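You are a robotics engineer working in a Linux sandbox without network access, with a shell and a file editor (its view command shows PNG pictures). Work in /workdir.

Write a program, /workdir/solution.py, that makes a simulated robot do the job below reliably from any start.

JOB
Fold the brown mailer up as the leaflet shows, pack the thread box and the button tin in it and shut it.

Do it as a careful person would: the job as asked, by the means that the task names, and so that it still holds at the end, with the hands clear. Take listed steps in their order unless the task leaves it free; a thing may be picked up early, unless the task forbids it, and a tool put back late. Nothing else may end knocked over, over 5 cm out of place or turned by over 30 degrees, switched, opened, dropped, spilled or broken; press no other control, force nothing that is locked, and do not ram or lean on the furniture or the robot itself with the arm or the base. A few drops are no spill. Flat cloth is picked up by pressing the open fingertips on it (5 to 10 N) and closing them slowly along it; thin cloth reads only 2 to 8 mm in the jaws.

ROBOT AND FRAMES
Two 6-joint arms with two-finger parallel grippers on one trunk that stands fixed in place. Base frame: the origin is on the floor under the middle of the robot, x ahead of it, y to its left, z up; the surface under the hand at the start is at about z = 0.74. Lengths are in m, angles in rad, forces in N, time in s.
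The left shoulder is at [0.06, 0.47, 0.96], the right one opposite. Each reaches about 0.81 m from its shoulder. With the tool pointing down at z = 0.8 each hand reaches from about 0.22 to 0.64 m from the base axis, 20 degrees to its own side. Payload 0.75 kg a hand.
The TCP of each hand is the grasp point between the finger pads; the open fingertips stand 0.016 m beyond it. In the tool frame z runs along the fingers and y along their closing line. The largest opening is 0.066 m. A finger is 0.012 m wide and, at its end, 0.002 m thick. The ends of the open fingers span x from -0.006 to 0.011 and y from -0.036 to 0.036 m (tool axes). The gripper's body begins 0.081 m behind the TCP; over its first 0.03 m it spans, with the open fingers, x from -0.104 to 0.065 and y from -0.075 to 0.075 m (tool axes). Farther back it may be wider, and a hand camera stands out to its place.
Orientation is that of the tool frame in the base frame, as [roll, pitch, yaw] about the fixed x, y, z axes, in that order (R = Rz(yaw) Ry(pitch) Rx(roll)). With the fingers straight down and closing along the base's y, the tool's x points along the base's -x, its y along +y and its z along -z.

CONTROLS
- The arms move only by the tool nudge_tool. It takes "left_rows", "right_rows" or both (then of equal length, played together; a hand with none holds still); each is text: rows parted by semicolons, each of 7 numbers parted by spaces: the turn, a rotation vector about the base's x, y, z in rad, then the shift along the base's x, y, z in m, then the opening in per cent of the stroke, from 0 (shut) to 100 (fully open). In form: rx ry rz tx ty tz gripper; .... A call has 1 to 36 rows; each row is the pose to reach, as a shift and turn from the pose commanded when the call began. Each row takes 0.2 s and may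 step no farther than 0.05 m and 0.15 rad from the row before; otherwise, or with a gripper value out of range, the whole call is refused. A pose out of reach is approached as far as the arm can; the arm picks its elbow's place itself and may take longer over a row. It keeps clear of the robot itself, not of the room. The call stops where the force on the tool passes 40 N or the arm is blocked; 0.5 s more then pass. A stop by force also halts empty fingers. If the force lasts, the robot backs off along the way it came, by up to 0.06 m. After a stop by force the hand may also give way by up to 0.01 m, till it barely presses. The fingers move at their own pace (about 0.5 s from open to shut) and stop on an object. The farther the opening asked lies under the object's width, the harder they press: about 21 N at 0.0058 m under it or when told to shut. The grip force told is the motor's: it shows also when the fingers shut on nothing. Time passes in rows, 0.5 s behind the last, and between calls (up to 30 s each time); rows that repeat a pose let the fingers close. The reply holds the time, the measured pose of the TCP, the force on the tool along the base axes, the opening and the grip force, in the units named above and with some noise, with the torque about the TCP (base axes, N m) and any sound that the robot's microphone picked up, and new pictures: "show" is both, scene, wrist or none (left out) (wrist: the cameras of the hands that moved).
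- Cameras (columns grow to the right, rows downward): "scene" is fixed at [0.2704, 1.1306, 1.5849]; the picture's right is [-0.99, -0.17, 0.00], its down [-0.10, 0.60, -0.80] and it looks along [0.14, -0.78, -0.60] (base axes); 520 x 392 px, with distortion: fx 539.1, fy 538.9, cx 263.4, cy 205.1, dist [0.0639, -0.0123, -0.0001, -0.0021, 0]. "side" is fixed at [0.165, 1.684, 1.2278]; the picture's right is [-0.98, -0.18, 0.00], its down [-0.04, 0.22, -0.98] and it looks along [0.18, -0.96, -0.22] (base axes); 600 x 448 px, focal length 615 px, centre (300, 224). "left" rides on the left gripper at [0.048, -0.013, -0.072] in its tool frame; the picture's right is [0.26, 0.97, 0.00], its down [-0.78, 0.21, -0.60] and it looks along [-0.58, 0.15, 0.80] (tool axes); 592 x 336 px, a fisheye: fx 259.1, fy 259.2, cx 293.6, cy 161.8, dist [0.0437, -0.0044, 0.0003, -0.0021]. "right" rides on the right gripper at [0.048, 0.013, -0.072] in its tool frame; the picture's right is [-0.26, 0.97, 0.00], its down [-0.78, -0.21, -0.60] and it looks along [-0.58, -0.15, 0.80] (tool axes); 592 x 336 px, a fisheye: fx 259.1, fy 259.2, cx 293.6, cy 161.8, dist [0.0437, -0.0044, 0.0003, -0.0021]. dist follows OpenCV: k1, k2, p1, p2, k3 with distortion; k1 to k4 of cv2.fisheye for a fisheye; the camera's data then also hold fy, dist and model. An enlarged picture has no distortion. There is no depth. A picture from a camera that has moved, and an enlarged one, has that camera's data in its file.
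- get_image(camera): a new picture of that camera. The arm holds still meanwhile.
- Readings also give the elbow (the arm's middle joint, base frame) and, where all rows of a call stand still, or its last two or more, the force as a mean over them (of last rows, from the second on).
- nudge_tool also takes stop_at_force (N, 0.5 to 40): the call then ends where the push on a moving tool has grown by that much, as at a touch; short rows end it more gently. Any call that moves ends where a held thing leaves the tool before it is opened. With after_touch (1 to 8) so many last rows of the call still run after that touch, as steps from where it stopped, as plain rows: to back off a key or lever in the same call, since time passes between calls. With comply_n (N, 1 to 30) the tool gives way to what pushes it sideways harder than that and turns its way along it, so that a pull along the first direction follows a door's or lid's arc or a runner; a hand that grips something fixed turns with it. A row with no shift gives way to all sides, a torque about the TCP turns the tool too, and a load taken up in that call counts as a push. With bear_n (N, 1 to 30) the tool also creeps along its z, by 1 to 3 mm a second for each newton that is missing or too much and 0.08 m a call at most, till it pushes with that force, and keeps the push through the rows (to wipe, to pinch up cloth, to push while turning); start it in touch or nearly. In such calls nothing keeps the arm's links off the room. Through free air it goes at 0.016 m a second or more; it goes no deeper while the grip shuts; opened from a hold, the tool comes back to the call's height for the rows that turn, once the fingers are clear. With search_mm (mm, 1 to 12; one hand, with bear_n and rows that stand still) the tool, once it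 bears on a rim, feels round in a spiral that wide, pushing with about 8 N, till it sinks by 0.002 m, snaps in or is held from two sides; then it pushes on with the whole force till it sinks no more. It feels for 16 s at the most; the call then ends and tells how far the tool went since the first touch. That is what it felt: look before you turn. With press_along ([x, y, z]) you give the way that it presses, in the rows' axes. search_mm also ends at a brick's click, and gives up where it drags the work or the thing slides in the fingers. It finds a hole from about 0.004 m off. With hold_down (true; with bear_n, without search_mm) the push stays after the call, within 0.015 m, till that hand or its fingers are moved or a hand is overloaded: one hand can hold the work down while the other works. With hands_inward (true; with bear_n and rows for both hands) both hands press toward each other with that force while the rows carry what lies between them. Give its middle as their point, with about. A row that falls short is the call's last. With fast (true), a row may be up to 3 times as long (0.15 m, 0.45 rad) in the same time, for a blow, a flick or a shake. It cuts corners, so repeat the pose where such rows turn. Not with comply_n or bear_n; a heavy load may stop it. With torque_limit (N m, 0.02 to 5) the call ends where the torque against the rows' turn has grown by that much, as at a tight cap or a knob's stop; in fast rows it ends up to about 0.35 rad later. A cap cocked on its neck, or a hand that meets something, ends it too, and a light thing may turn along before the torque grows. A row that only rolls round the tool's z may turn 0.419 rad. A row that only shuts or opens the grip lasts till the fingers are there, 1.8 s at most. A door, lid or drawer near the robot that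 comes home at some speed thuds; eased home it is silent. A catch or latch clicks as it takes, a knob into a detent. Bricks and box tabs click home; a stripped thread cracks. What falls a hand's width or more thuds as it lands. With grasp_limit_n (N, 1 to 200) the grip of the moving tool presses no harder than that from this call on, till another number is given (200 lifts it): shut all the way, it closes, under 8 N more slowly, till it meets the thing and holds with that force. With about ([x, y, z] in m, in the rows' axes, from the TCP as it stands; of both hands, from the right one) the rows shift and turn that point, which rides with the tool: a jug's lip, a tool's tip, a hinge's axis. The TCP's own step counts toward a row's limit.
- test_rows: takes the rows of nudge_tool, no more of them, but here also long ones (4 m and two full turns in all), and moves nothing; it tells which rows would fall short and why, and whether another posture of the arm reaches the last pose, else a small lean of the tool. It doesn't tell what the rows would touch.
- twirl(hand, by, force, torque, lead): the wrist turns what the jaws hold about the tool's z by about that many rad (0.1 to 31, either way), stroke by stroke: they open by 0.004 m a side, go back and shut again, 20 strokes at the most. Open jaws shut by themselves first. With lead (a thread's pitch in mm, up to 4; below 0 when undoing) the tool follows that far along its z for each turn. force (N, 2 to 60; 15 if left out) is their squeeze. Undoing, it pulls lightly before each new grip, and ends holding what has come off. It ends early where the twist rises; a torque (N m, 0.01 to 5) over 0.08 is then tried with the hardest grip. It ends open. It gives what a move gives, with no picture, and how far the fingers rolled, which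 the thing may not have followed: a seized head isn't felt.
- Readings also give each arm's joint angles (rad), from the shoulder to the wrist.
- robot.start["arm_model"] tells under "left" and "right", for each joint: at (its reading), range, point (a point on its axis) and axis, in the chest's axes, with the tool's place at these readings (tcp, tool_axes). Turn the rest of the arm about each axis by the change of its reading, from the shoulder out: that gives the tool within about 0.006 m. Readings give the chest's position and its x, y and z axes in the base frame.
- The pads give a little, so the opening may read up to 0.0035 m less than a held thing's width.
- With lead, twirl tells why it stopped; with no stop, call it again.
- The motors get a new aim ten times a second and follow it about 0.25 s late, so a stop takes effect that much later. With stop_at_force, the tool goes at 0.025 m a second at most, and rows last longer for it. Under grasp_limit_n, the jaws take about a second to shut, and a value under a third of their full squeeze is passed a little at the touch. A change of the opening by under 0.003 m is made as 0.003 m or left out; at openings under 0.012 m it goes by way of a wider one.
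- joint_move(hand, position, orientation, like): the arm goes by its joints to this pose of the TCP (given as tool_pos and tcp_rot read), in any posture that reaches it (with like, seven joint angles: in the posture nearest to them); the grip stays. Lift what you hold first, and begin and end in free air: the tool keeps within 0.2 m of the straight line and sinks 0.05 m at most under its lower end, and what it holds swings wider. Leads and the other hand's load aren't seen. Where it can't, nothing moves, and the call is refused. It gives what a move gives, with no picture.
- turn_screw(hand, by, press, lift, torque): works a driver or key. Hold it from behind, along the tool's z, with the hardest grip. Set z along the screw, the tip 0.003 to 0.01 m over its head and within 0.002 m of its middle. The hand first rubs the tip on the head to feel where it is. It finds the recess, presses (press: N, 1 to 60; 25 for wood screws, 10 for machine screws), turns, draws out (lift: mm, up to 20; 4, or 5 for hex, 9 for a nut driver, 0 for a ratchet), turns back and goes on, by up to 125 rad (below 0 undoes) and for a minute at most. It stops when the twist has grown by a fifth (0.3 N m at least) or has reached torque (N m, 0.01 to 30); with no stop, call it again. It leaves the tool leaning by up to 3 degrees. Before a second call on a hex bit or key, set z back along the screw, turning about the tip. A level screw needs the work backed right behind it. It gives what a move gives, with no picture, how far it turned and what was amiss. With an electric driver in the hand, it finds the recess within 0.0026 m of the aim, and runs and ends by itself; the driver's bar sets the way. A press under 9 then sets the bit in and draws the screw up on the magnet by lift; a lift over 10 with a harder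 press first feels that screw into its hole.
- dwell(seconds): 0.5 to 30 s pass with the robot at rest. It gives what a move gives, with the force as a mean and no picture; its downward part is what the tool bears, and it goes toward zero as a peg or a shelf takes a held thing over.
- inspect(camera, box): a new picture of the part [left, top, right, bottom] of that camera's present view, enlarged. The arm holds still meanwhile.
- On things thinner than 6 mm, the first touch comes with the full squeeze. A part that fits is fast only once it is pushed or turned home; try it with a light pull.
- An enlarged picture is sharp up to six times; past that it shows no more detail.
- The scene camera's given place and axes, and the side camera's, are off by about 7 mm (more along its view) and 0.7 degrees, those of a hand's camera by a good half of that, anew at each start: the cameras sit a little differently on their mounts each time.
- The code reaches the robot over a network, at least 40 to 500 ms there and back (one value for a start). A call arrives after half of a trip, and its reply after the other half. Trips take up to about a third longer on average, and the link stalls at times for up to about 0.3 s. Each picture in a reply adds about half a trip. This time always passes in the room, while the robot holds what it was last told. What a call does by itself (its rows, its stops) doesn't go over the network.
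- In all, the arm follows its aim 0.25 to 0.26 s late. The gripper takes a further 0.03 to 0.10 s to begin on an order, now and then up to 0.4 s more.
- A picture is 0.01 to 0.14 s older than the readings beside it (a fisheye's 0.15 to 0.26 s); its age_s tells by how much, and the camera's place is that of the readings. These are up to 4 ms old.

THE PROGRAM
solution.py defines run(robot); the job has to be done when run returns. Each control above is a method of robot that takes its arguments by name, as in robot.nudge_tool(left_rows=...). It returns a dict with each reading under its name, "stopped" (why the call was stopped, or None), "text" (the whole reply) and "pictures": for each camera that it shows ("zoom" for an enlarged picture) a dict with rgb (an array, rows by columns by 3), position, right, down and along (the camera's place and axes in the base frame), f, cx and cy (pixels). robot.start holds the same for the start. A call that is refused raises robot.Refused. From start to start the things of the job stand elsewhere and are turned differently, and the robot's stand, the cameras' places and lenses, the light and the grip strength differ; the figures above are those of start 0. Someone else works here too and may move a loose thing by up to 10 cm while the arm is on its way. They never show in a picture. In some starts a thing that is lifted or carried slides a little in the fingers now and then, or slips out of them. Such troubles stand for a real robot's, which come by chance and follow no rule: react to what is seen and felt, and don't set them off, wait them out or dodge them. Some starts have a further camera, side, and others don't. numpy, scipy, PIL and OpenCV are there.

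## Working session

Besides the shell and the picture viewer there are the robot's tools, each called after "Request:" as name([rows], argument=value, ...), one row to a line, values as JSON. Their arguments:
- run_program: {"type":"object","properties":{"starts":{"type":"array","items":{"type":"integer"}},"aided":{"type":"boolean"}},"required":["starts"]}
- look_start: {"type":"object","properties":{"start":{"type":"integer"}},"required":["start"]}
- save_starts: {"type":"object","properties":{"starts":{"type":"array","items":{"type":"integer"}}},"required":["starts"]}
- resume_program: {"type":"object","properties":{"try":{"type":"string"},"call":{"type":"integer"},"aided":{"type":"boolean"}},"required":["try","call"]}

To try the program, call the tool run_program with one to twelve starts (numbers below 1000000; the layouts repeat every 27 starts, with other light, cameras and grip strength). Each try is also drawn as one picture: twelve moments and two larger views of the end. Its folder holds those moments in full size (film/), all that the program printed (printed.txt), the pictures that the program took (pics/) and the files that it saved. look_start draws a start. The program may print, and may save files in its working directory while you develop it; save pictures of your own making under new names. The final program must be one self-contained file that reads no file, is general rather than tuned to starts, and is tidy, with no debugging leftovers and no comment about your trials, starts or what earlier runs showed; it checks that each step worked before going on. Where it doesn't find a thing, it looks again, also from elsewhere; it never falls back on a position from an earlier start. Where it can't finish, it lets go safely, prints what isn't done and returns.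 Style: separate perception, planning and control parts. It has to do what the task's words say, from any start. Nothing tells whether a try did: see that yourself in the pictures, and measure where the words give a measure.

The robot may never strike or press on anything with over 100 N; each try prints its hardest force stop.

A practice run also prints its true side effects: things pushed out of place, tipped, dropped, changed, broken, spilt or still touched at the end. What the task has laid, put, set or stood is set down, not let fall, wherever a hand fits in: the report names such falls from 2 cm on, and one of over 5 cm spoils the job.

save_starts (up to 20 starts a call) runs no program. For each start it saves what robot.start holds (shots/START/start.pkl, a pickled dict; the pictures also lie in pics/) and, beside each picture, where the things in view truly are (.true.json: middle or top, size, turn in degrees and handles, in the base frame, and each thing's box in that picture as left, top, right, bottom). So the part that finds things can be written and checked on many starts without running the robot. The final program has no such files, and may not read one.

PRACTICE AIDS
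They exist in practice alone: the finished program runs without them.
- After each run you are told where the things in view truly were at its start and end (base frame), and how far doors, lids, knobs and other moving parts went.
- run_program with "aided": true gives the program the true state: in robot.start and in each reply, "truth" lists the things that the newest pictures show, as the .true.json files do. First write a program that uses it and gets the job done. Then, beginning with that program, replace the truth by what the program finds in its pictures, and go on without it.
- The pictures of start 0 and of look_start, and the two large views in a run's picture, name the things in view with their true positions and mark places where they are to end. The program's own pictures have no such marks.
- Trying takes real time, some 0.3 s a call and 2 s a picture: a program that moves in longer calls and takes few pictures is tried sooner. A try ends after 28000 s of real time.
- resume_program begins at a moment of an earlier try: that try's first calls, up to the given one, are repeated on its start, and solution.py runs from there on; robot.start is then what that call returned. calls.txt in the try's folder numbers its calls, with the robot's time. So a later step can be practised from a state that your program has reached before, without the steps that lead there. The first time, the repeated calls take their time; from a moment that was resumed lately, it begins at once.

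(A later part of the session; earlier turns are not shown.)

```bash
cd /workdir && sed -n 351,470p solution.py; echo ......; sed -n 760,1180p solution.py
```

```text
        reach = apply(tool, self.wrist) - self.shoulder
        span = np.linalg.norm(reach)
        if not 0.1 < span < self.upper + self.fore - 2 * MM:
            return None
        azimuth, dip = np.arctan2(reach[1], reach[0]), np.arccos(reach[2] / span)
        upper = dip - np.arccos((self.upper ** 2 + span ** 2 - self.fore ** 2) / (2 * self.upper * span))
        fore = dip + np.arccos((self.fore ** 2 + span ** 2 - self.upper ** 2) / (2 * self.fore * span))
        rest = (rot(UP * azimuth) @ rot([0, fore, 0])).T @ tool[:3, :3] @ self.upright[:3, :3].T
        roll, bend = np.arctan2(rest[1, 2], rest[0, 2]), np.arccos(np.clip(rest[2, 2], -1, 1))
        spin = np.arctan2(rest[2, 1], -rest[2, 0])
        sense = np.sign(self.axes[:, 2])
        return np.array([sense[0] * azimuth, upper - self.crook, fore - upper + self.crook,
                         sense[3] * roll, bend, sense[5] * spin])

    def margin(self, joints):
        """How far a posture is from the joints' ends and from a straight wrist or elbow."""
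        if joints is None:
            return -1.0
        ends = min((joints - self.limits[:, 0]).min(), (self.limits[:, 1] - joints).min())
        return min(ends, joints[4] - 0.08, joints[2] - self.crook - 0.15)


# ---------------------------------------------------------------- perception

class Picture:
    """A camera picture with its lens; `frame` is the best known pose of the camera."""

    def __init__(self, data, frame=None):
        self.rgb = cv2.GaussianBlur(np.asarray(data["rgb"], np.float32), (0, 0), 0.6)
        self.told = pose(np.array([data["right"], data["down"], data["along"]], float).T, data["position"])
        self.told[:3, :3] = Rotation.from_matrix(self.told[:3, :3]).as_matrix()
        self.frame = self.told if frame is None else frame
        self.focal = np.array([data["f"], data.get("fy", data["f"])])
        self.centre = np.array([data["cx"], data["cy"]])
        self.model, self.dist = data.get("model"), data.get("dist")
        self.bright = self.rgb.max(2)
        self.shade = np.log(self.rgb.mean(2) + 20)
        self.warmth = self.rgb[..., 0] - self.rgb[..., 2]
        self.light = self.rgb[..., :2].min(2)
        overexposed = np.clip((self.light - 232) / 18, 0, 1)  # where card looks pale yellow or white
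        # The tint is 0 on the bluish table, about 0.2 on white and 0.55 on card.
        self.tint = np.log((self.rgb[..., 0] + 5) / (self.rgb[..., 2] + 5)) * (1 + 1.5 * overexposed)
        self.tint -= np.percentile(self.tint[self.bright >= min(70, self.bright.mean())], 15)
        self.card = np.clip((self.tint - 0.33) / 0.1, overexposed - 1, 1)
        self.hidden, self.off_table = np.zeros((2, *self.card.shape), np.uint8)

    def hide(self, parts):
        """Disregard the dark pixels on and around these convex parts of the robot."""
        near = np.zeros_like(self.hidden)
        for part in parts:
            pixels = self.project(part[(part - self.frame[:3, 3]) @ self.frame[:3, 2] > 0])
            if len(pixels):
                cv2.fillConvexPoly(near, cv2.convexHull(pixels.astype(np.int32)), 1)
        around = cv2.dilate(near, np.ones((25, 25))) & (self.card < 0.9)
        dark = self.bright < max(105, 0.55 * np.percentile(self.bright, 70))
        self.hidden |= cv2.dilate((near | around) & dark, np.ones((7, 7)))
        self.card *= 1 - self.hidden

    def cut_off(self, table_edge):
        """Trust no card colour this side of the table's edge: its rim and the floor may be brown as well."""
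        corners = np.array([(0, -0.7, 0), (0, 0.9, 0), (-0.5, 0.9, 0), (-0.5, -0.7, 0)]) + (table_edge, 0, TABLE_Z)
        ring = np.linspace(corners, np.roll(corners, -1, 0), 60, axis=1).reshape(-1, 3)
        cv2.fillPoly(self.off_table, [self.project(ring).astype(np.int32)], 1)
        self.card = np.where(self.off_table, np.minimum(self.card, 0), self.card)
        return self

    def lens(self, points):
        """Pixels of points given in the camera's axes."""
        d = self.dist
        if self.model == "fisheye":
            radius = np.maximum(np.linalg.norm(points[..., :2], axis=-1), 1e-9)
            angle = np.minimum(np.arctan2(radius, points[..., 2]), 1.5)
            a2 = angle ** 2
            bent = angle * (1 + a2 * (d[0] + a2 * (d[1] + a2 * (d[2] + a2 * d[3]))))
            xy = points[..., :2] * (bent / radius)[..., None]
        else:
            xy = np.clip(points[..., :2] / np.maximum(points[..., 2:], 1e-3), -1.5, 1.5)
            if d is not None:
                x, y, r2 = xy[..., 0], xy[..., 1], (xy ** 2).sum(-1)
                k = 1 + r2 * (d[0] + r2 * (d[1] + r2 * d[4]))
                xy = np.stack([x * k + 2 * d[2] * x * y + d[3] * (r2 + 2 * x * x),
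                               y * k + d[2] * (r2 + 2 * y * y) + 2 * d[3] * x * y], -1)
        return xy * self.focal + self.centre

    def project(self, points):
        return self.lens(apply(inverse(self.frame), points))

    def shows(self, pixels, border=3):
        height, width = self.bright.shape
        within = (pixels > border).all(-1) & (pixels < np.array([width, height]) - 1 - border).all(-1)
        if self.model == "fisheye":
            within &= np.linalg.norm(pixels - self.centre, axis=-1) < 0.485 * width
        return within


def sample(image, pixels):
    return map_coordinates(image, [pixels[..., 1], pixels[..., 0]], order=1, mode="nearest")


def image_normals(picture, view, points, tangents):
    """Pixels of points on an edge, seen through `view`, and the edge's normals there."""
    pixels = picture.lens(apply(view, points))
    along = unit(picture.lens(apply(view, points + 0.5 * MM * tangents)) - pixels)
    return pixels, np.stack([-along[:, 1], along[:, 0]], 1)


def peak_of(scores, steps):
    """Place and height of each row's highest score."""
    rows, k = np.arange(len(scores)), scores.argmax(1).clip(1, scores.shape[1] - 2)
    before, top, after = scores[rows, k - 1], scores[rows, k], scores[rows, k + 1]
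    part = np.clip(0.5 * (before - after) / np.minimum(before - 2 * top + after, -1e-6), -1, 1)
    return steps[k] + part * (steps[1] - steps[0]), top * (before > 0) * (after > 0)


MOUNT_SPREAD = np.array([0.005] * 3 + [0.004] * 3)


def find_mount(picture, mount):
    """The hand camera's place on the tool, from the open fingers in its picture.
    Returns the place and a square root of its information, or None."""
......
GOODS_Z = TABLE_Z + 0.003  # goods stand on the tray or on the mailer's floor
TABLE_SPOTS = np.array([(x, y, GOODS_Z) for x in np.arange(0.12, 0.68, 0.01) for y in np.arange(-0.55, 0.45, 0.01)])


def colour_patches(picture, colour):
    """For each red or blue patch, pixels along its convex border where the robot does not hide it."""
    red, green, blue = np.log(picture.rgb + 10).transpose(2, 0, 1)
    strength = {"red": (red - green - 0.8 * abs(green - blue)) / 4,
                "blue": blue - green - 0.5 * abs(green - red)}[colour]
    strength = cv2.GaussianBlur(strength - np.median(strength[picture.card < 0]), (0, 0), 0.8) * (picture.hidden == 0)
    for least in (0.06, 0.12):  # glare makes a lid pale
        mask = cv2.morphologyEx((strength > least).astype(np.uint8), cv2.MORPH_CLOSE, np.ones((3, 3)))
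        for contour in cv2.findContours(mask, cv2.RETR_EXTERNAL, cv2.CHAIN_APPROX_SIMPLE)[0]:
            hull = cv2.convexHull(contour)[:, 0]
            if cv2.contourArea(hull) > 150:
                drawn = cv2.polylines(np.zeros_like(mask), [hull], True, 1)
                border = np.argwhere(drawn > cv2.dilate(picture.hidden, np.ones((3, 3))))[::3, ::-1].astype(float)
                yield hull.mean(0), border[picture.shows(border)]


def locate(picture, good, table_edge):
    """Where a good lies flat on the table, and the share of its outline that is seen there."""
    def outline(place):
        return cv2.convexHull(picture.project(apply(flat_pose(*place, GOODS_Z), good.rims)).astype(np.float32))

    def misses(place, border):
        hull = outline(place)
        return np.array([cv2.pointPolygonTest(hull, tuple(pixel), True) for pixel in border])

    best, pixels = (None, 0.0), picture.project(TABLE_SPOTS)
    for middle, border in colour_patches(picture, good.colour):
        gaps = np.linalg.norm(pixels - middle, axis=1)
        x, y, _ = TABLE_SPOTS[gaps.argmin()]
        if gaps.min() > 15 or len(border) < 10 or x < table_edge:
            continue
        for yaw in np.radians([1] if good.round else [1, 46, 91, 136]):
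            place = (x, y, yaw)
            for scale in (5, 1):
                place = least_squares(misses, place, args=(border,), loss="cauchy", f_scale=scale, diff_step=1e-3,
                                      x_scale=(0.01, 0.01, 0.3), max_nfev=25).x
            share = 3.3 * (np.abs(misses(place, border)) < 2.5).sum() / cv2.arcLength(outline(place), True)
            best = max(best, (flat_pose(*place, GOODS_Z), share), key=lambda fit: fit[1])
    return best


# ---------------------------------------------------------------- planning

def survey_poses(hand, mailer):
    """Poses that show the blank to a hand's camera from differing postures."""
    spot = apply(mailer, [0.03, 0.03 * SIDES[hand.side], 0])
    way = spot - hand.kinematics.shoulder
    facing = rot(UP * np.arctan2(way[1], way[0]))
    poses = []
    for back, aside, spin, distance in [(10, 0, 0, 0.14), (35, -20, 60, 0.12), (0, 15, 100, 0.11),
                                        (35, 0, 0, 0.09), (30, 25, -50, 0.12), (5, -20, -100, 0.11)]:
        for more in [*range(0, 60, 5), -10, -20, -30]:
            rotation = facing @ attitude((-back - more, aside), spin)
            tip = pose(rotation, spot - rotation[:, 2] * (distance + abs(more) * MM))
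            if ease(hand, [tip]) > 0.1 and tip[2, 3] > TABLE_Z + 0.06:
                poses.append(tip)
                break
    return poses


def drawn_back(tip, distance):
    return shifted(tip, -distance * tip[:3, 2])


def ease(hand, way):
    """How safely a hand can follow straight lines through the poses; below 0 it cannot."""
    tips = [between(a, b, part) for a, b in zip(way, way[1:]) for part in (0, 0.25, 0.5, 0.75)] + [way[-1]]
    rows = [hand.joints_for(tip) for tip in tips]
    margin = min(hand.kinematics.margin(joints) for joints in rows)
    if margin < 0 or np.abs(np.diff(rows + rows[-1:], axis=0)).max() > 0.7:
        return -1.0
    return min(margin, 10 * min(platform_distance(hand_points(tip, OPENING)) for tip in tips) - 0.01)


def easiest(options, rate, enough=0.15):
    """The first option that rates well enough, else the best."""
    best = (0.0, None)
    for option in options:
        rating = rate(option)
        if rating >= enough:
            return option
        best = max(best, (rating, option), key=lambda pair: pair[0])
    if best[1] is None:
        raise Failure("a place is out of the hand's reach")
    return best[1]


def arm_solid(hand, joints):
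    """Points of a hand and its forearm, and their radii."""
    tip, axes = hand.tip_at(joints), hand.kinematics.chain(joints)[1]
    points = np.vstack([hand_points(tip, hand.grip * OPENING / 100), apply(tip, hand.load)])
    forearm = np.linspace(axes[2], axes[4], 10)
    return np.vstack([points, forearm]), np.r_[np.zeros(len(points)), np.full(len(forearm), 0.04)]


def clearance(hand, joints, mailer, other):
    """The least distance of an arm from the mailer, the other arm, the platform and low things on the table."""
    (points, radii), (others, other_radii) = arm_solid(hand, joints), arm_solid(other, other.aim)
    gaps, nearest = cKDTree(others).query(points)
    return min((mailer.distance(points) - radii).min(), (gaps - radii - other_radii[nearest]).min(),
               platform_distance(points), points[:, 2].min() - TABLE_Z - 0.02)


def rest_pose(hand):
    side = SIDES[hand.side]
    return pose(attitude(spin=-30 * side), (0.34, 0.33 * side, 0.98))


def watch_poses(hand, mailer):
    """Poses beside the mailer from which the hand's camera sees all of it, the best first."""
    side, (x, y) = SIDES[hand.side], mailer.frame[:2, 3]
    nearer = np.clip(x - 0.05, 0.28, 0.34)
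    poses = [pose(attitude((15, 45 * side), -15 * side), (x + 0.01, y + 0.125 * side, TABLE_Z + 0.21)),
             pose(attitude((0, 15 * side), -50 * side), (nearer, y + 0.2 * side, TABLE_Z + 0.225)),
             rest_pose(hand)]
    if mailer.angles["lid"] > 45:  # only a low view shows how far the lid stands over the walls
        poses.insert(0, pose(attitude((12, 68 * side), -15 * side), (x - 0.005, y + 0.19 * side, TABLE_Z + 0.125)))
    return ([tip for tip in poses if hand.margin(tip) > 0.08] + poses[-1:] * 2)[:3]


def look_down_pose(hand, spot):
    """A pose that shows a spot on the table to the hand's camera, clear of its fingers."""
    way = np.append(unit((hand.kinematics.shoulder - spot)[:2]), 0)
    rotations = [attitude(lean * way[:2], spin) for lean in (15, 30, 45) for spin in (180, 90 * SIDES[hand.side])]
    spots = [spot + way * max(0, np.linalg.norm((hand.kinematics.shoulder - spot)[:2]) - reach) for reach in (1, 0.6)]
    return easiest([drawn_back(pose(rotation, spot), 0.19) for spot in spots for rotation in rotations], hand.margin)


def front_grasp(hand, mailer, angle):
    """The pose in which a hand straddles the front wall, when this stands at that angle."""
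    side, u = SIDES[hand.side], -51.5 - 48 / np.tan(np.radians(angle))
    return mailer.tool((u, 28 * side, 42), (0, 38 if side > 0 else -45), -90 * side)


def side_grasp(hand, mailer):
    """The pose in which a hand straddles its finished side wall; the left hand stays clear of the folded wing."""
    u, lean, spin = (-22, 35, 0) if hand.side == "left" else (0, 17, 180)
    return mailer.tool((u, 84 * SIDES[hand.side], 44), (-lean, 0), spin)


def choose_slide(hands, mailer, target):
    """The hand and the wall by which to slide the mailer; a hand at the front wall would touch a folded wing."""
    def rate(option):
        hand, wall = option
        if wall == "side":
            grasp, end = side_grasp(hand, mailer), side_grasp(hand, Mailer(target))
        else:
            grasp, end = front_grasp(hand, mailer, mailer.angles["front"]), front_grasp(hand, Mailer(target), 90)
        return ease(hand, [drawn_back(grasp, 0.045), grasp, end])

    by_side = [(hand, "side") for hand in hands if hand.side == "left" and mailer.angles["left wing"] > 45]
    return easiest(by_side + [(hand, "front") for hand in hands], rate, 0.1)


def way_down(mailer, hold):
    """Poses that bring the fingertips down on the flat card at a spot, with a lean and a spin."""
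    over = mailer.tool((*hold[0], 12), *hold[1:])
    return [shifted(drawn_back(over, 0.04), 0.03 * UP), over, shifted(over, -9 * MM * UP)]


def flat_hold(hand, mailer):
    """Where the right hand bears on the flat right side, out of the way of the walls."""
    holds = [((-15, -129), (lean, -41), 89) for lean in (0, -8, -16, -24)]
    return easiest(holds, lambda hold: ease(hand, way_down(mailer, hold)), 0.1)


def drag_holds(hands, mailer, target):
    """For each hand that can, where it bears on its own side of the flat blank all the way to the target."""
    def spare_ease(hand, hold):
        return min(ease(hand, way_down(end, hold)) for end in (mailer, Mailer(target))) - 0.1

    spots = {"left": [(25, 120), (25, 60), (25, 0)], "right": [(25, -130), (25, -185), (-25, -185)]}
    holds = {}
    for hand in hands:
        side = SIDES[hand.side]
        options = [(spot, (ahead, aside * side), -89 * side)
                   for spot in spots[hand.side] for ahead in (0, 12, -12, -24) for aside in (10, 25, 41)]
        with suppress(Failure):
            holds[hand] = easiest(options, partial(spare_ease, hand), 0.05)
    if not holds:
        raise Failure("the mailer lies out of reach")
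    return holds


def grasps_of(good):
    """Grasps across a good, first those that lean as the hand must lean in the mailer."""
    return [good.frame @ pose(rot(UP * np.radians(turn)) @ attitude((-lean, 0), 180), 7 * MM * UP)
            for lean in (17, 9, 0) for turn in range(0, 360, 30 if good.round else 180)]


def grasp_ease(hand, mailer, grasp):
    """How safely a hand can come down to a grasp, past the mailer."""
    way = [shifted(grasp, rise * UP) for rise in (0.08, 0.04, 0)]
    return min(ease(hand, way), 15 * (min(mailer.distance(hand_points(tip, OPENING)).min() for tip in way) - 0.01))


def choose_grasp(hand, good, mailer):
    return easiest(grasps_of(good), partial(grasp_ease, hand, mailer), 0.25)


def corner_spots(lid, tuck, radius=30):
    """Spots in mm on the outer faces of tuck flap and lid, near their crease, when they stand at those angles."""
    frames = panel_frames({"back": 90, "lid": lid, "tuck": tuck})
    return [apply(frames[name], np.array([210.2 + beyond, 15, -1.5]) * MM) / MM
            for name, beyond in (("tuck", radius), ("lid", -radius))]


def on_lid(mailer, lid, lean, width=66):
    """A pose with the rear finger on the lid, and the opening in mm."""
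    return mailer.tool(corner_spots(lid, 90)[1], (-lean, 0), -90, width / 2), width


def work_places(table_edge, z):
    """Where the mailer is to lie for prising up its front wall, for the work on its flat sides and for
    the rest: clear of the platform, the table's edge and the tray, and within both hands' reach."""
    first, second, third = np.maximum([0.378, 0.372, 0.355], table_edge + np.array([0.13, 0.06, 0.06]))
    return [flat_pose(x, y, 0, z) for x, y in ((first, 0.215), (second, 0.215), (third, 0.095 - (third - 0.355) / 2))]


def lies_at(mailer, place, distance, degrees):
    offset = inverse(place) @ mailer.frame
    return np.linalg.norm(offset[:2, 3]) < distance and abs(rotvec(offset[:3, :3])[2]) < np.radians(degrees)


def behind_back_wall(angle, radius, v, gap):
    """A point in mm behind the back wall or the lid, when these stand at that angle."""
    sine, cosine = np.sin(np.radians(angle)), np.cos(np.radians(angle))
    return 51.5 + radius * cosine + gap * sine, v, radius * sine - gap * cosine


def plan_travel(hand, tip, mailer, other):
    """Postures through which a hand gets to a pose, by the joints' direct ways, without touching anything."""
    side, here = SIDES[hand.side], hand.goal
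    shifts, rest = ([0, 0, 0.06], [0, 0.08 * side, 0.06], [0, 0.15 * side, 0.12]), rest_pose(hand)
    pairs = [(shifted(here, shift), shifted(tip, shift)) for shift in shifts]
    routes = [(), *((via,) for pair in pairs for via in pair), *pairs, (rest,), *((a, rest, b) for a, b in pairs)]
    routes = [[*map(hand.joints_for, route), hand.joints_near(tip)] for route in routes]
    routes = [route for route in routes if min(map(hand.kinematics.margin, route)) > 0]

    def room(route):
        return min(clearance(hand, joints, mailer, other) for a, b in zip([hand.aim] + route, route)
                   for joints in np.linspace(a, b, int(np.abs(b - a).max() / 0.1) + 3))

    if not routes:
        raise Failure(f"the {hand.side} hand cannot reach {np.round(tip[:3, 3], 2)}")
    at_ends = min(clearance(hand, joints, mailer, other) for joints in (hand.aim, routes[0][-1]))
    return easiest(routes, lambda route: 1 + room(route), 1 + min(0.015, at_ends - 2 * MM))


# For each ear, the hand's lean as it begins to push, its lean at the end, and its spin.
EAR_ATTITUDES = {"left back ear": ((8, 49), (-18, 47), -180), "right back ear": ((-2, -51), (-12, -47), 0),
                 "left front ear": ((15, 45), (15, 45), -180), "right front ear": ((14, -47), (9, -49), 222)}


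def beside_ear(hand, mailer, end, angle, radius=35, gap=3):
    """The pose of the shut fingers behind an ear that stands at that angle. They rise as it
    turns and touch it with their tips only, so that its lower edge stays off the card."""
    name, part = f"{hand.side} {end} ear", np.clip(angle / 60, 0, 1)
    first, last, spin = EAR_ATTITUDES[name]
    flat = ((67 + 8 * part) * (1 if end == "back" else -1), SIDES[hand.side] * (84.8 + radius), -gap)
    u, v, z = apply(panel_frames({**mailer.angles, name: angle})[name], np.array(flat) * MM) / MM
    return mailer.tool((u, v, max(z, 15)), np.add(first, part * np.subtract(last, first)), spin)


def astride_wing(hand, mailer, u, v):
    """A pose of the open hand about a wing of the upright lid, with its rear finger at that place in mm."""
    side = SIDES[hand.side]
    return mailer.tool((u, v * side, 112), (0, 48 * side), -90 * side, 33 * side)


def astride_side(hand, mailer, v, z, width, spin=0, lean=0):
    """A pose of the hand about a side, with its inner finger at that place in mm, and the opening."""
    side = SIDES[hand.side]
    return mailer.tool((-12, side * v, z), (-8, lean * side), (spin - 180) * side, side * width / 2), width


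def outside_side(hand, mailer, v, z, width, tilt):
    """The same with the outer finger at that place; as `tilt` goes from 0 to 1, the inner one rises over the side."""
    side = SIDES[hand.side]
    lean, spin = (11 * tilt - 8, 32 * tilt * side), (30 * tilt - 180) * side
    return mailer.tool((-12 - 16 * tilt, side * v, z), lean, spin, -side * width / 2), width


def search_spots(mailer):
    """Spots to look at for a lost good: a grid over the right hand's reach, from its middle out, then the mailer."""
    grid = [np.array([x, y, TABLE_Z]) for y in (-0.21, -0.07, -0.35) for x in (0.33, 0.48)]
    return grid + [mailer.frame[:3, 3]]


# ---------------------------------------------------------------- control: the arms

FRICTION = np.array([3, 13, 11, 6, 8, 8]) * 1e-3  # how far each joint trails its command, rad
STIFFNESS = np.array([45, 265, 227, 10.4, 37, 10.4])  # N m a radian
MOST_TRIM = np.array([0.08, 0.03, 0.03, 0.2, 0.08, 0.08])  # as much as some 10 N at the fingertips need
ROW_TIME = 0.2
NO_LOAD = np.zeros((0, 3))


def step_length(a, b):
    """The step between two poses, as a part of the longest that a row may take."""
    return max(np.linalg.norm((b - a)[:3, 3]) / 0.048, np.linalg.norm(rotvec(b[:3, :3] @ a[:3, :3].T)) / 0.145)


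def short_steps(commands, steps):
    """The steps (for each hand a pose and a grip), with the too long ones split."""
    out = []
    for step in steps:
        parts = int(max(step_length(commands[hand], step[hand][0]) for hand in step)) + 1
        out += [{hand: (between(commands[hand], goal, (i + 1) / parts), grip) for hand, (goal, grip) in step.items()}
                for i in range(parts)]
        commands = {hand: goal for hand, (goal, _) in step.items()}
    return out


class Hand:
    """One arm. Poses given to it are true poses of the point between the fingertips."""

    def __init__(self, side, start):
        self.side = side
        self.kinematics = Kinematics(start, side)
        self.offsets, self.trim, self.heading = np.zeros(6), np.zeros(6), np.zeros(6)
        self.push, self.pushing_finger = np.zeros(3), 0
        self.load = NO_LOAD  # points of what the hand carries
        self.read(start)
        self.aim, self.grip, self.anchored = self.joints.copy(), 100.0, False
        self.told_mount = inverse(self.kinematics.forward(self.joints)) @ Picture(start["pictures"][side]).told
        self.mount = self.seen_mount = self.told_mount
        self.mount_weight = np.diag(1 / MOUNT_SPREAD)
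        self.command = self.kinematics.forward(self.joints + self.sag(self.joints))

    def read(self, reply):
        self.joints = np.array(reply[f"{self.side}_joint angles"])[Kinematics.JOINTS]
        self.width = reply[f"{self.side}_gripper_width"]
        if self.width < 0.03:  # narrower than any good
            self.load = NO_LOAD

    def tip_at(self, joints):
        return self.kinematics.forward(joints + self.offsets) @ pose(position=TIP)

    def joints_for(self, tip):
        joints = self.kinematics.solve(tip @ pose(position=-TIP))
        return None if joints is None else joints - self.offsets

    def joints_near(self, tip):
        """Joint angles for a pose; at the end of the arm's reach or by the platform, for that pose leaned a little."""
        def room(pose_):
            return min(self.margin(pose_), 10 * platform_distance(hand_points(pose_, self.grip * OPENING / 100)) - 0.04)

        leaned = tip
        for lean in np.radians([2, 4, 6, 8]):
            if room(leaned) > 0.04:
                break
            axes = [rot(UP * way) @ [lean, 0, 0] for way in np.radians(range(0, 360, 30))]
            leaned = max((turn_about(tip[:3, 3], axis) @ tip for axis in axes), key=room)
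        return self.joints_for(leaned)

    def margin(self, tip):
        return self.kinematics.margin(self.joints_for(tip))

    @property
    def tip(self):
        return self.tip_at(self.joints)

    @property
    def goal(self):
        return self.tip_at(self.aim)

    @property
    def camera(self):
        return self.kinematics.forward(self.joints + self.offsets) @ self.mount

    def parts(self):
        """Points of the convex parts of hand and forearm, as they stand."""
        elbow, _, wrist = self.kinematics.chain(self.joints)[1][2:5]
        forearm = np.linspace(elbow, wrist, 6)[:, None] + 0.04 * np.vstack([np.eye(3), -np.eye(3)])
        return hand_parts(self.tip, self.width) + [forearm.reshape(-1, 3)]

    def sag(self, joints):
        """What to add to the joints' command against their sagging under the arm's weight."""
        upper, fore = np.sin(joints[1] + self.kinematics.crook), np.sin(joints[1] + joints[2])
        return -np.array([0, 0.012 * upper + 0.009 * fore, 0.007 * fore, 0, 0, 0])

    def strain(self, joints):
        """What to add to the joints' command so that the pushing finger exerts its push."""
        lever = self.kinematics.forward(joints)[:3, :3] @ (TIP + [0, self.pushing_finger * self.width / 2, 0])
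        return self.kinematics.jacobian(joints).T @ np.r_[self.push, np.cross(lever, self.push)] / STIFFNESS

    def command_for(self, joints):
        """Take `joints` as the next aim; the pose to command for it, leading each joint by its friction."""
        slack = 0.03 if np.linalg.norm(self.push) > 3 else 0.003  # a loaded joint is slow to change its friction's sign
        self.heading = np.clip(self.heading + (joints - self.aim) / slack, -1, 1)
        self.aim = joints
        lead = self.sag(joints) + self.strain(joints) + self.trim + FRICTION * self.heading
        return self.kinematics.forward(joints + lead)

    def rows(self, steps):
        """The text of one call's rows, from pairs of a pose to command and a grip."""
        begin, self.command = self.command, steps[-1][0]
        rows = [(*rotvec(c[:3, :3] @ begin[:3, :3].T), *(c - begin)[:3, 3], grip) for c, grip in steps]
        return ";".join(" ".join(f"{x:.6f}" for x in row) for row in rows)

    def halted(self):
        """A stop has made the measured pose the commanded one."""
        self.aim, self.command = self.joints.copy(), self.kinematics.forward(self.joints)
        self.trim, self.push = np.zeros(6), np.zeros(3)

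    def correct(self, bearing, gain=0.8):
        """Trim the command by what the hand misses of its aim, except along the direction it bears on."""
        level = self.joints_for(shifted(self.goal, bearing * (bearing @ (self.tip - self.goal)[:3, 3])))
        miss = (self.aim if level is None else level) - self.joints
        overshot = (miss * self.heading < 0) & (np.abs(miss) > 0.002)
        self.heading = np.where(overshot, -np.sign(self.heading), self.heading)
        self.trim = np.clip(self.trim + gain * miss * np.where(overshot, 0.5, 1), -MOST_TRIM, MOST_TRIM)

    def row_counts(self, tips, speed):
        counts = []
        for a, b in zip([self.goal, *tips], tips):
```

```bash
cd /workdir && sed -n 1181,1680p solution.py
```

```text
            turn = np.linalg.norm(rotvec(b[:3, :3] @ a[:3, :3].T))
            way = max(np.linalg.norm((b - a)[:3, 3]), turn * 0.1)
            counts.append(max(1, int(np.ceil(max(way / (speed * ROW_TIME), turn / 0.1) - 0.01))))
        return counts

    def line(self, tips, speed=0.1):
        """Joint angles, row by row, along straight lines through the poses."""
        rows = [self.joints_near(between(a, b, (k + 1) / count))
                for a, b, count in zip([self.goal, *tips], tips, self.row_counts(tips, speed)) for k in range(count)]
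        if min(self.kinematics.margin(joints) for joints in rows) < 0:
            raise Failure(f"the {self.side} hand cannot reach {np.round(tips[-1][:3, 3], 3)}")
        return rows

    def swing(self, postures):
        """Joint angles, row by row, on the joints' direct ways through the postures."""
        rows = []
        for a, b in zip([self.aim] + postures, postures):
            rates = [self.kinematics.jacobian(joints) @ (b - a) for joints in np.linspace(a, b, 5)]
            count = int(max(max(np.linalg.norm(r[:3]) / 0.033, np.linalg.norm(r[3:]) / 0.11) for r in rates)) + 1
            rows += list(np.linspace(a, b, count + 1)[1:])
        return rows


class Arms:
    """Both arms and the cameras."""

    def __init__(self, robot):
        self.robot = robot
        self.hands = {side: Hand(side, robot.start) for side in SIDES}
        self.left, self.right = self.hands["left"], self.hands["right"]
        self.reply, self.clicks = None, 0

    def call(self, control, **arguments):
        """Use one of the robot's moving controls and take in its readings."""
        try:
            self.reply = getattr(self.robot, control)(**arguments)
        except self.robot.Refused as refusal:
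            raise Stopped(f"a move was refused: {refusal}") from refusal
        self.clicks += "click" in (self.reply.get("heard") or "")
        for hand in self.hands.values():
            hand.read(self.reply)

    def anchor(self, hand, command=None):
        """Make the commanded pose known by giving it outright; where that is refused, the measured one has to do."""
        command = hand.command_for(hand.aim) if command is None else command
        hand.command, hand.anchored = hand.kinematics.forward(hand.joints), False
        with suppress(Stopped):
            self.call("joint_move", hand=hand.side, position=command[:3, 3].tolist(),
                      orientation=Rotation.from_matrix(command[:3, :3]).as_euler("xyz").tolist(),
                      like=np.insert(hand.joints, 2, 0.0).tolist())
            hand.anchored = not self.reply["stopped"]
            hand.command = command if hand.anchored else hand.kinematics.forward(hand.joints)

    def give_up(self, reason):
        """A stop has reset both hands' commands."""
        for hand in self.hands.values():
            hand.halted()
            self.anchor(hand)
        raise Stopped(reason)

    def play(self, paths, grips=None, **options):
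        """Run rows of joint angles; `paths` maps hands to their rows, `grips` gives a grip for each row."""
        steps = []
        for k in range(max(len(path) for path in paths.values())):
            for hand in paths if grips is not None else ():
                hand.grip = grips[k]
            steps.append({hand: (hand.command_for(path[min(k, len(path) - 1)]), hand.grip)
                          for hand, path in paths.items()})
        while steps:
            steps = short_steps({hand: hand.command for hand in steps[0]}, steps)
            rows = {f"{hand.side}_rows": hand.rows([step[hand] for step in steps[:36]]) for hand in steps[0]}
            self.call("nudge_tool", **rows, **options)
            stopped, done = self.reply["stopped"] or "", 36
            if "left the tool" in stopped:
                done = int(stopped.split("row ")[1].split()[0])
                steps = self.take_up(steps, done)
            elif stopped or "out of reach" in self.reply["text"]:
                self.give_up(stopped or "a hand could not follow its way")
            else:
                steps = steps[done:]

    def take_up(self, steps, done):
        """Card that slides between the fingers stops a call and resets both hands' commands: restore
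        them, and give the steps that remain."""
        idle = {hand: (hand.command, hand.grip) for hand in self.hands.values() if hand not in steps[0]}
        for hand in idle:
            self.anchor(hand, hand.kinematics.forward(hand.joints))
        for hand, (command, _) in steps[done - 1].items():
            self.anchor(hand, command)
        return [{**step, **idle} for step in steps[done:] or steps[-1:]]

    def move(self, hand, *tips, speed=0.1, widths=None, **options):
        """Go along straight lines through the poses, with the fingers `widths` apart at them."""
        grips = None
        if widths is not None:
            ends = np.cumsum([0, *hand.row_counts(tips, speed)])
            at_ends = [hand.grip, *(100 * np.array(widths) / OPENING)]
            grips = np.interp(np.arange(ends[-1]) + 1, ends, at_ends).clip(0, 100)
        self.play({hand: hand.line(tips, speed)}, grips, **options)

    def move_together(self, tips, speed):
        """Take hands along straight lines to their poses, in step."""
        count = max(hand.row_counts([tip], speed)[0] for hand, tip in tips.items())
        self.play({hand: hand.line([between(hand.goal, tip, (k + 1) / count) for k in range(count)], 2 * speed)
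                   for hand, tip in tips.items()})

    def other(self, hand):
        return self.right if hand is self.left else self.left

    def travel(self, hand, tip, mailer):
        """Go to a pose through free air."""
        hand.trim, hand.push = np.zeros(6), np.zeros(3)
        self.play({hand: hand.swing(plan_travel(hand, tip, mailer, self.other(hand)))})
        if not hand.anchored or np.linalg.norm((hand.tip - hand.goal)[:3, 3]) > 0.014:
            self.anchor(hand)

    def set_grip(self, hand, width, **options):
        hand.grip = float(np.clip(100 * width / OPENING, 0, 100))
        self.play({hand: [hand.aim] * 3}, **options)

    def settle(self, hand, bearing=np.zeros(3)):
        """Trim the command until the hand is where it is aimed, except along the direction it bears on."""
        for _ in range(2):
            miss = (hand.tip - hand.goal)[:3, 3]
            if np.linalg.norm(miss - bearing * (bearing @ miss)) < 2 * MM:
                break
            hand.correct(bearing)
            self.play({hand: [hand.aim]})

    def press(self, hand, force, finger=0, aside=0):
        """Bear down where the hand stands with about that force, and push with the vector `aside`."""
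        hand.push, hand.pushing_finger = aside - UP * force, finger
        hand.heading = np.clip(hand.strain(hand.aim) / FRICTION, -1, 1)
        self.play({hand: [hand.aim] * 2})

    def wait(self, seconds):
        self.call("dwell", seconds=seconds)
        if self.reply["stopped"]:
            self.give_up(self.reply["stopped"])

    def look(self, hand):
        picture = Picture(self.robot.get_image(camera=hand.side)["pictures"][hand.side], hand.camera)
        picture.hide(hand.parts()[:2] + self.other(hand).parts())
        return picture

    def look_over_scene(self):
        picture = Picture(self.robot.get_image(camera="scene")["pictures"]["scene"])
        picture.hide(self.left.parts() + self.right.parts())
        return picture


# ---------------------------------------------------------------- control: the moves on the mailer
# Points are in mm and attitudes in degrees, in the mailer's frame.

class Skills:
    def __init__(self, arms, mailer):
        self.arms, self.mailer = arms, mailer
        self.last_grasp, self.wing_scale = None, dict.fromkeys(SIDES, 1.0)

    def travel(self, hand, tip, width=None):
        if width is not None:
            hand.grip = 100 * width * MM / OPENING
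        self.arms.travel(hand, tip, self.mailer)

    def park(self, hand):
        self.travel(hand, rest_pose(hand))

    def follow(self, hand, stops, **options):
        """Go through pairs of a pose and an opening in mm."""
        self.arms.move(hand, *(tip for tip, _ in stops), widths=[width * MM for _, width in stops], **options)

    # Holding the mailer

    def touch_down(self, hand, hold, force):
        """Bear on the flat card with the shut fingers; `hold` is a spot, a lean and a spin."""
        high, over, down = way_down(self.mailer, hold)
        self.travel(hand, high, 0)
        self.arms.move(hand, over)
        self.arms.settle(hand)
        self.arms.move(hand, down, speed=0.02)
        self.arms.press(hand, force / 2)
        self.arms.press(hand, force)

    def pinch(self, hand, force, *way):
        """Come down over a wall and take it by its faces."""
        self.travel(hand, drawn_back(way[0], 0.045), 32)
        self.arms.settle(hand)
        self.arms.move(hand, *way, speed=0.06)
        self.arms.set_grip(hand, 0, grasp_limit_n=force)
        if hand.width < 0.6 * MM:
            raise Failure("the fingers shut on nothing")

    def hold_flat(self, hand):
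        self.touch_down(hand, flat_hold(hand, self.mailer), 13)

    def hold_floor(self, hand):
        self.touch_down(hand, ((18, -68), (-22, -37), 165), 13)

    def hold_front(self, hand):
        """Take the front wall, which sets it upright."""
        self.pinch(hand, 15, *(front_grasp(hand, self.mailer, angle) for angle in (self.mailer.angles["front"], 90)))
        self.mailer.angles["front"] = 88

    def hold_side(self, hand):
        """Take a finished side wall and bear down on it."""
        self.pinch(hand, FULL_GRIP, side_grasp(hand, self.mailer))
        self.arms.press(hand, 12)

    def hold_ear(self, hand):
        """Take a back ear and bear down on it, which draws the back wall upright."""
        mailer, side, name = self.mailer, SIDES[hand.side], f"{hand.side} back ear"

        def grasp(angle):  # the ear turned a little outward leaves room for the other hand
            ear = mailer.moved_with(name, {"back": 90, name: 90}, {"back": angle, name: 78})
            return ear.tool((20, 84.8 * side, 28), (-32, 0), -180 * side)

        self.pinch(hand, FULL_GRIP, grasp(mailer.angles["back"]))
        hand.push = -12 * UP
        self.arms.move(hand, grasp(93), speed=0.01)
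        mailer.angles["back"] = 89

    def let_go(self, hand):
        """Stop bearing down, open the fingers if they hold anything, and draw back."""
        arms = self.arms
        hand.push = np.zeros(3)
        if hand.width > 0.6 * MM:
            arms.play({hand: [hand.aim]})
            arms.set_grip(hand, max(hand.width + 4 * MM, 0.026))
        if hand.goal[2, 3] < TABLE_Z + 15 * MM:
            arms.move(hand, shifted(hand.goal, 15 * MM * UP), speed=0.04)
        arms.move(hand, drawn_back(hand.goal, 0.055))

    def withdraw(self, hand):
        """Get a hand clear of the work from wherever it stands; it keeps a good that it carries."""
        try:
            if len(hand.load):
                self.arms.move(hand, shifted(hand.goal, 0.05 * UP), speed=0.05)
            elif hand.goal[2, 3] < TABLE_Z + 0.2:
                self.let_go(hand)
        except Failure:
            self.arms.anchor(hand)

    def drag(self, target):
        """Slide the flat blank along the table under the fingertips; it takes both hands to turn it."""
        arms, mailer = self.arms, self.mailer
        holds = drag_holds(arms.hands.values(), mailer, target)
        for hand in arms.hands.values():
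            if hand in holds:
                self.touch_down(hand, holds[hand], 9)
            else:
                self.park(hand)
        ends = {hand: target @ inverse(mailer.frame) @ hand.goal for hand in holds}
        for hand, end in ends.items():
            way = (end - hand.goal)[:3, 3]
            hand.push += 3 * way / max(np.linalg.norm(way), 0.02)
        arms.move_together(ends, 0.05)
        mailer.frame = target
        for hand in ends:
            self.let_go(hand)

    def slide(self, hand, target):
        """Slide the mailer to a place by the wall that the hand pinches, and bear down on it there."""
        arms, mailer = self.arms, self.mailer
        hand.push = np.zeros(3)
        arms.move(hand, target @ inverse(mailer.frame) @ hand.goal, speed=0.05)
        arms.settle(hand, UP)
        arms.press(hand, 10)
        mailer.frame = target

    def slip_under(self, hand, way, rise, tilt):
        """The other hand lifts and tilts the mailer by its front wall while this one slips a finger under the card."""
        arms, holder = self.arms, self.arms.other(hand)
        self.travel(hand, way[0], 66)
        arms.move(hand, way[1])
        arms.settle(hand)
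        held, trim, holder.push = holder.goal, holder.trim, np.zeros(3)
        roll = self.mailer.frame[:3, 0] * SIDES[hand.side] * np.radians(tilt)
        arms.move(holder, shifted(turn_about(held[:3, 3], roll) @ held, rise * MM * UP), speed=0.03)
        arms.settle(holder)
        arms.move(hand, *way[2:], speed=0.05)
        holder.trim = trim
        arms.move(holder, held, speed=0.03)
        arms.press(holder, 10)

    # Front and back wall

    def prise_front(self, hand):
        """Raise the flat front wall by its edge: one finger closes on the edge, the other bears
        on the floor behind the crease, and the hand turns about that one."""
        arms, mailer = self.arms, self.mailer
        near, far = -1, 1

        def tool(finger, u, z, turn):
            return mailer.tool((u, 24, z), (turn, 0), -90, finger * hand.width / 2 / MM)

        def height(finger):
            return apply(inverse(mailer.frame) @ hand.tip, [0, finger * hand.width / 2, 0])[2] / MM

        self.travel(hand, mailer.tool((-84, 24, 50), (-4, 0), -90), 66)
        arms.move(hand, tool(near, -117, 6.5, -4), speed=0.06)
        arms.settle(hand)
        arms.move(hand, tool(near, -117, -3, -4), speed=0.02)
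        table = height(near)
        arms.move(hand, tool(near, -116, table + 0.5, -4), tool(near, -109.5, table + 0.5, -4), speed=0.015)
        arms.settle(hand, UP)
        lean, pivot = -2.4, table + 3
        for _ in range(4):
            hand.aim = hand.joints_for(tool(far, -43.5, pivot, lean))
            arms.press(hand, 11, far, 2 * mailer.frame[:3, 0])
            pivot = height(far)
            step = pivot - height(near)
            if 2.3 < step < 3.3:
                break
            lean -= np.degrees((2.9 - step) * MM / OPENING)
        arms.set_grip(hand, 50 * MM, grasp_limit_n=5)
        if hand.width > 56 * MM:
            for rock in (0.7, 0):
                arms.play({hand: [hand.joints_for(tool(far, -43.5, pivot, lean + rock))] * 2})
            arms.move(hand, tool(far, -43.5, pivot, lean + 8), speed=0.015)
            lean = 40
            arms.move(hand, tool(far, -43.5, pivot, lean), speed=0.025)
            mailer.angles["front"] = 19
        hand.push = np.zeros(3)
        arms.move(hand, tool(far, -47, pivot + 15, lean), speed=0.06)
        hand.grip = 100.0
        arms.move(hand, tool(far, -55, pivot + 55, 0))

    def fold_front(self, hand):
        """Sweep the front wall far past the right angle at which it is to rest, and hold it till the crease sets."""
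        def fingers(*way):
            return [self.mailer.tool((u, -32, z), (0, 21), -90, -33.3) for u, z in way]

        self.travel(hand, *fingers((-118, 60)), 66)
        self.arms.move(hand, *fingers((-118, 20)))
        self.arms.settle(hand)
        self.arms.move(hand, *fingers((-118, 6), (-108, 8), (-98, 22), (-85, 34), (-72, 42), (-55, 47), (-36, 45),
                                      (-23, 36)), speed=0.04)
        self.arms.move(hand, *fingers((-13, 23)), speed=0.004)  # the ears' corners rub on the sides and give way slowly
        self.arms.wait(7)
        self.arms.move(hand, *fingers((-30, 42), (-55, 50), (-70, 55)), speed=0.05)
        self.arms.move(hand, *fingers((-70, 100)))
        self.mailer.angles.update({"front": 83, "left front ear": -8, "right front ear": -8})

    def slip_under_lid(self, hand):
        self.slip_under(hand, [self.mailer.tool((150, v, z), (0, 55), 0, 33.3)
                               for v, z in ((155, 45), (144, 7), (70, 5))], 36, 8)

    def lift_back(self, hand):
        """With a finger under the lid, raise it and the back wall half way."""
        def finger(angle, v, lean, spin):
            return self.mailer.tool(behind_back_wall(angle, 93, v, 2.5), lean, spin, 33.3)

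        way = [finger(*stop) for stop in ((8, 64, (0, 55), 0), (15, 56, (0, 55), -5), (30, 55, (0, 55), -20),
                                          (50, 55, (0, 55), -40), (70, 55, (0, 55), -60), (85, 58, (8, 52), -78))]
        self.arms.move(hand, *way, speed=0.05)
        self.arms.wait(4)
        self.arms.move(hand, way[4], way[3], finger(28, 55, (0, 55), -25), finger(28, 150, (0, 55), -25))
        self.mailer.angles["back"] = 42

    def fold_back(self, hand):
        """Push the raised back wall over by the lid, and hold it till the crease sets."""
        def fingers(*way):
            return [self.mailer.tool(behind_back_wall(angle, radius, v, 4), lean, spin)
                    for angle, radius, v, lean, spin in way]

        over = fingers((25, 95, 50, (20, 55), -60), (55, 95, 50, (20, 55), -60), (75, 95, 50, (25, 50), -70),
                       (92, 93, 50, (28, 40), -80), (105, 90, 50, (25, 25), -90), (122, 87, 50, (15, 18), -90),
                       (135, 76, 45, (8, 15), -90))
        away = fingers((138, 56, 45, (8, 15), -90), (120, 72, 50, (15, 18), -90), (105, 85, 50, (25, 25), -90),
                       (80, 85, 50, (35, 35), -90), (65, 85, 50, (35, 40), -90), (65, 85, 150, (25, 35), -90))
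        self.travel(hand, *fingers((25, 95, 150, (20, 55), -60)), 0)
        self.arms.move(hand, *over, speed=0.09)
        self.arms.move(hand, *fingers((141, 62, 40, (5, 12), -90), (143, 52, 40, (0, 10), -90)), speed=0.04)
        for _ in range(5):  # the ears' corners now rub on the sides, and only give way to a steady push
            hand.aim = hand.joints.copy()
            self.arms.press(hand, 13, aside=-8 * self.mailer.frame[:3, 0])
            self.arms.wait(2)
            if (hand.tip - self.mailer.frame)[2, 3] < 33 * MM:
                break
        self.arms.wait(5)
        hand.push = np.zeros(3)
        self.arms.move(hand, *away)
        self.mailer.angles.update({"back": 87, "left back ear": -16, "right back ear": -16})

    def nudge_back(self, hand):
        """Straddle a flat wing and push the back wall upright by the lid; let it come back gently."""
        finger = partial(astride_wing, hand, self.mailer)
        behind = 68 + 120 * np.tan(np.radians(90 - self.mailer.angles["back"]))
        self.travel(hand, finger(behind, 150), 66)
        self.arms.move(hand, finger(behind, 66))
        self.arms.move(hand, finger(44, 66), speed=0.04)
        self.arms.move(hand, finger(75, 66), speed=0.02)
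        self.arms.move(hand, finger(90, 70), finger(90, 150))

    def lay_wing_back(self, hand):
        """Push a wing that stands a little forward out of the side's way."""
        finger = partial(astride_wing, hand, self.mailer)
        self.travel(hand, finger(85, 160), 66)
        self.arms.move(hand, finger(85, 112))
        self.arms.settle(hand)
        self.arms.move(hand, finger(122, 112), speed=0.04)
        self.arms.move(hand, finger(95, 112), finger(95, 160))
        self.mailer.angles[f"{hand.side} wing"] = 0

    # Ears and sides

    def fold_ear(self, hand, end):
        """Push an ear round with the shut fingers, far past the right angle at which it is to rest."""
        arms, mailer, name = self.arms, self.mailer, f"{hand.side} {end} ear"
        beside = partial(beside_ear, hand, mailer, end)
        start, gap = np.clip(mailer.angles[name], -30, 0), 27 if end == "back" else 20
        self.travel(hand, beside(start, 70, gap), 0)
        arms.move(hand, beside(start, 38, gap))
        arms.settle(hand)
        arms.move(hand, *map(beside, (start, 10, 35, 60, 90, 120, 140, 158)), speed=0.06)
        arms.wait(3)
        arms.move(hand, beside(140), beside(115), beside(85), beside(75, 38, 10), speed=0.08)
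        mailer.angles.update({name: 88, "back": min(mailer.angles["back"], 76)})
        arms.move(hand, drawn_back(hand.goal, 0.06))

    def raise_side(self, hand):
        """Slip one open finger under a side and swing it upright."""
        side = SIDES[hand.side]

        def fingers(*way):
            spots = [radius * np.array([np.cos(np.radians(angle)), np.sin(np.radians(angle))]) for radius, angle in way]
            return [self.mailer.tool((-12, side * (88.2 + out), z), (0, 42 * side), 0, 33.3 * side) for out, z in spots]

        self.slip_under(hand, fingers((150, 16), (138, 6), (126, 5), (111, 4)), 18, 3.5)
        self.arms.move(hand, *fingers((105, 15), (98, 30), (95, 50), (92, 75), (88, 96)), speed=0.08)
        self.arms.wait(3)
        self.arms.move(hand, *fingers((92, 80), (110, 55), (150, 40)))
        self.mailer.angles[f"{hand.side} outer"] = 48

    def push_side_over(self, hand):
        """Push a raised side over its ears with the inner finger, and go down astride it."""
        finger = partial(astride_side, hand, self.mailer)
        self.travel(hand, *finger(200, 72, 66, 20))
        self.follow(hand, [finger(130, 85, 66, 12), finger(90, 92, 66, 5), finger(66, 97, 66), finger(54, 94, 66)],
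                    speed=0.07)
        self.follow(hand, [finger(44, 78, 66), finger(42, 61, 66), finger(45, 46, 58), finger(54, 31, 42)], speed=0.04)

    def catch_side(self, hand):
        """Get astride a side that has sprung back: the outer finger sets it upright, then the inner one folds it."""
        finger = partial(outside_side, hand, self.mailer)
        self.travel(hand, *finger(139, 75, 66, 1))
        self.follow(hand, [finger(137, 37, 66, 1)], speed=0.05, grasp_limit_n=FULL_GRIP)
        self.arms.settle(hand)
        self.follow(hand, [finger(119, 34, 66, 1), finger(106, 39, 66, 1), finger(96, 43, 62, 0.7),
                           finger(94, 43, 50, 0.3), finger(95, 42, 47, 0), finger(96, 31, 42, 0)], speed=0.03)

    def squeeze_side(self, hand):
        """Squeeze the two walls of a side together, from astride it."""
        finger = partial(astride_side, hand, self.mailer)
        self.follow(hand, [finger(60, 20, 32), finger(65, 11, 25, 0, -4)], speed=0.03)
        hand.grip = 0.0
        self.arms.move(hand, finger(80, 11.5, 9.5, 0, 3)[0], speed=0.012, grasp_limit_n=FULL_GRIP)

    def loosen_side(self, hand, leave=False):
        """Let a squeezed side spring half way back, and get astride it for another try or else leave it."""
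        hand.push = np.zeros(3)
        onward = [(47, 58, 66), (70, 85, 66), (70, 110, 66)] if leave else [(54, 31, 42)]
        way = [astride_side(hand, self.mailer, *stop) for stop in ((62, 24, 30), (54, 33, 42), (45, 46, 58), *onward)]
        self.follow(hand, way, speed=0.03, grasp_limit_n=FULL_GRIP)

    def stroke_side(self, hand):
        """Stroke a rolled side downward under a light grip, which draws its tab into the slot."""
        arms, side = self.arms, SIDES[hand.side]
        high, low = (self.mailer.tool((-10, side * 85, z), (-8, 0), -180 * side) for z in (32, 21))
        hand.push = np.zeros(3)
        arms.set_grip(hand, 0.014)
        arms.move(hand, high, speed=0.05)
        arms.set_grip(hand, 0, grasp_limit_n=14)
        hand.push = -16 * UP
        arms.move(hand, low, speed=0.01)

    def press_side(self, hand):
        """Press the top of a rolled side level, which sets its tab deep in the slot."""
        def over(z):
            return astride_side(hand, self.mailer, 82, z, 4)

        self.follow(hand, [over(72)], grasp_limit_n=FULL_GRIP)
        self.arms.settle(hand)
        self.follow(hand, [over(60)], speed=0.02)
        self.arms.press(hand, 10)
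        self.arms.wait(3)
        hand.push = np.zeros(3)
        self.follow(hand, [over(100)])

    # Goods

    def pick_up(self, hand, good):
        arms, grasp = self.arms, choose_grasp(hand, good, self.mailer)
        self.travel(hand, shifted(grasp, 0.035 * UP), 66)
        arms.settle(hand)
        arms.move(hand, grasp, speed=0.05)
        arms.set_grip(hand, good.size[1] + 4 * MM)
        arms.set_grip(hand, 0, grasp_limit_n=10)
        if not good.fills(hand.width):
            raise Failure(f"the fingers missed the {good.name}")
```

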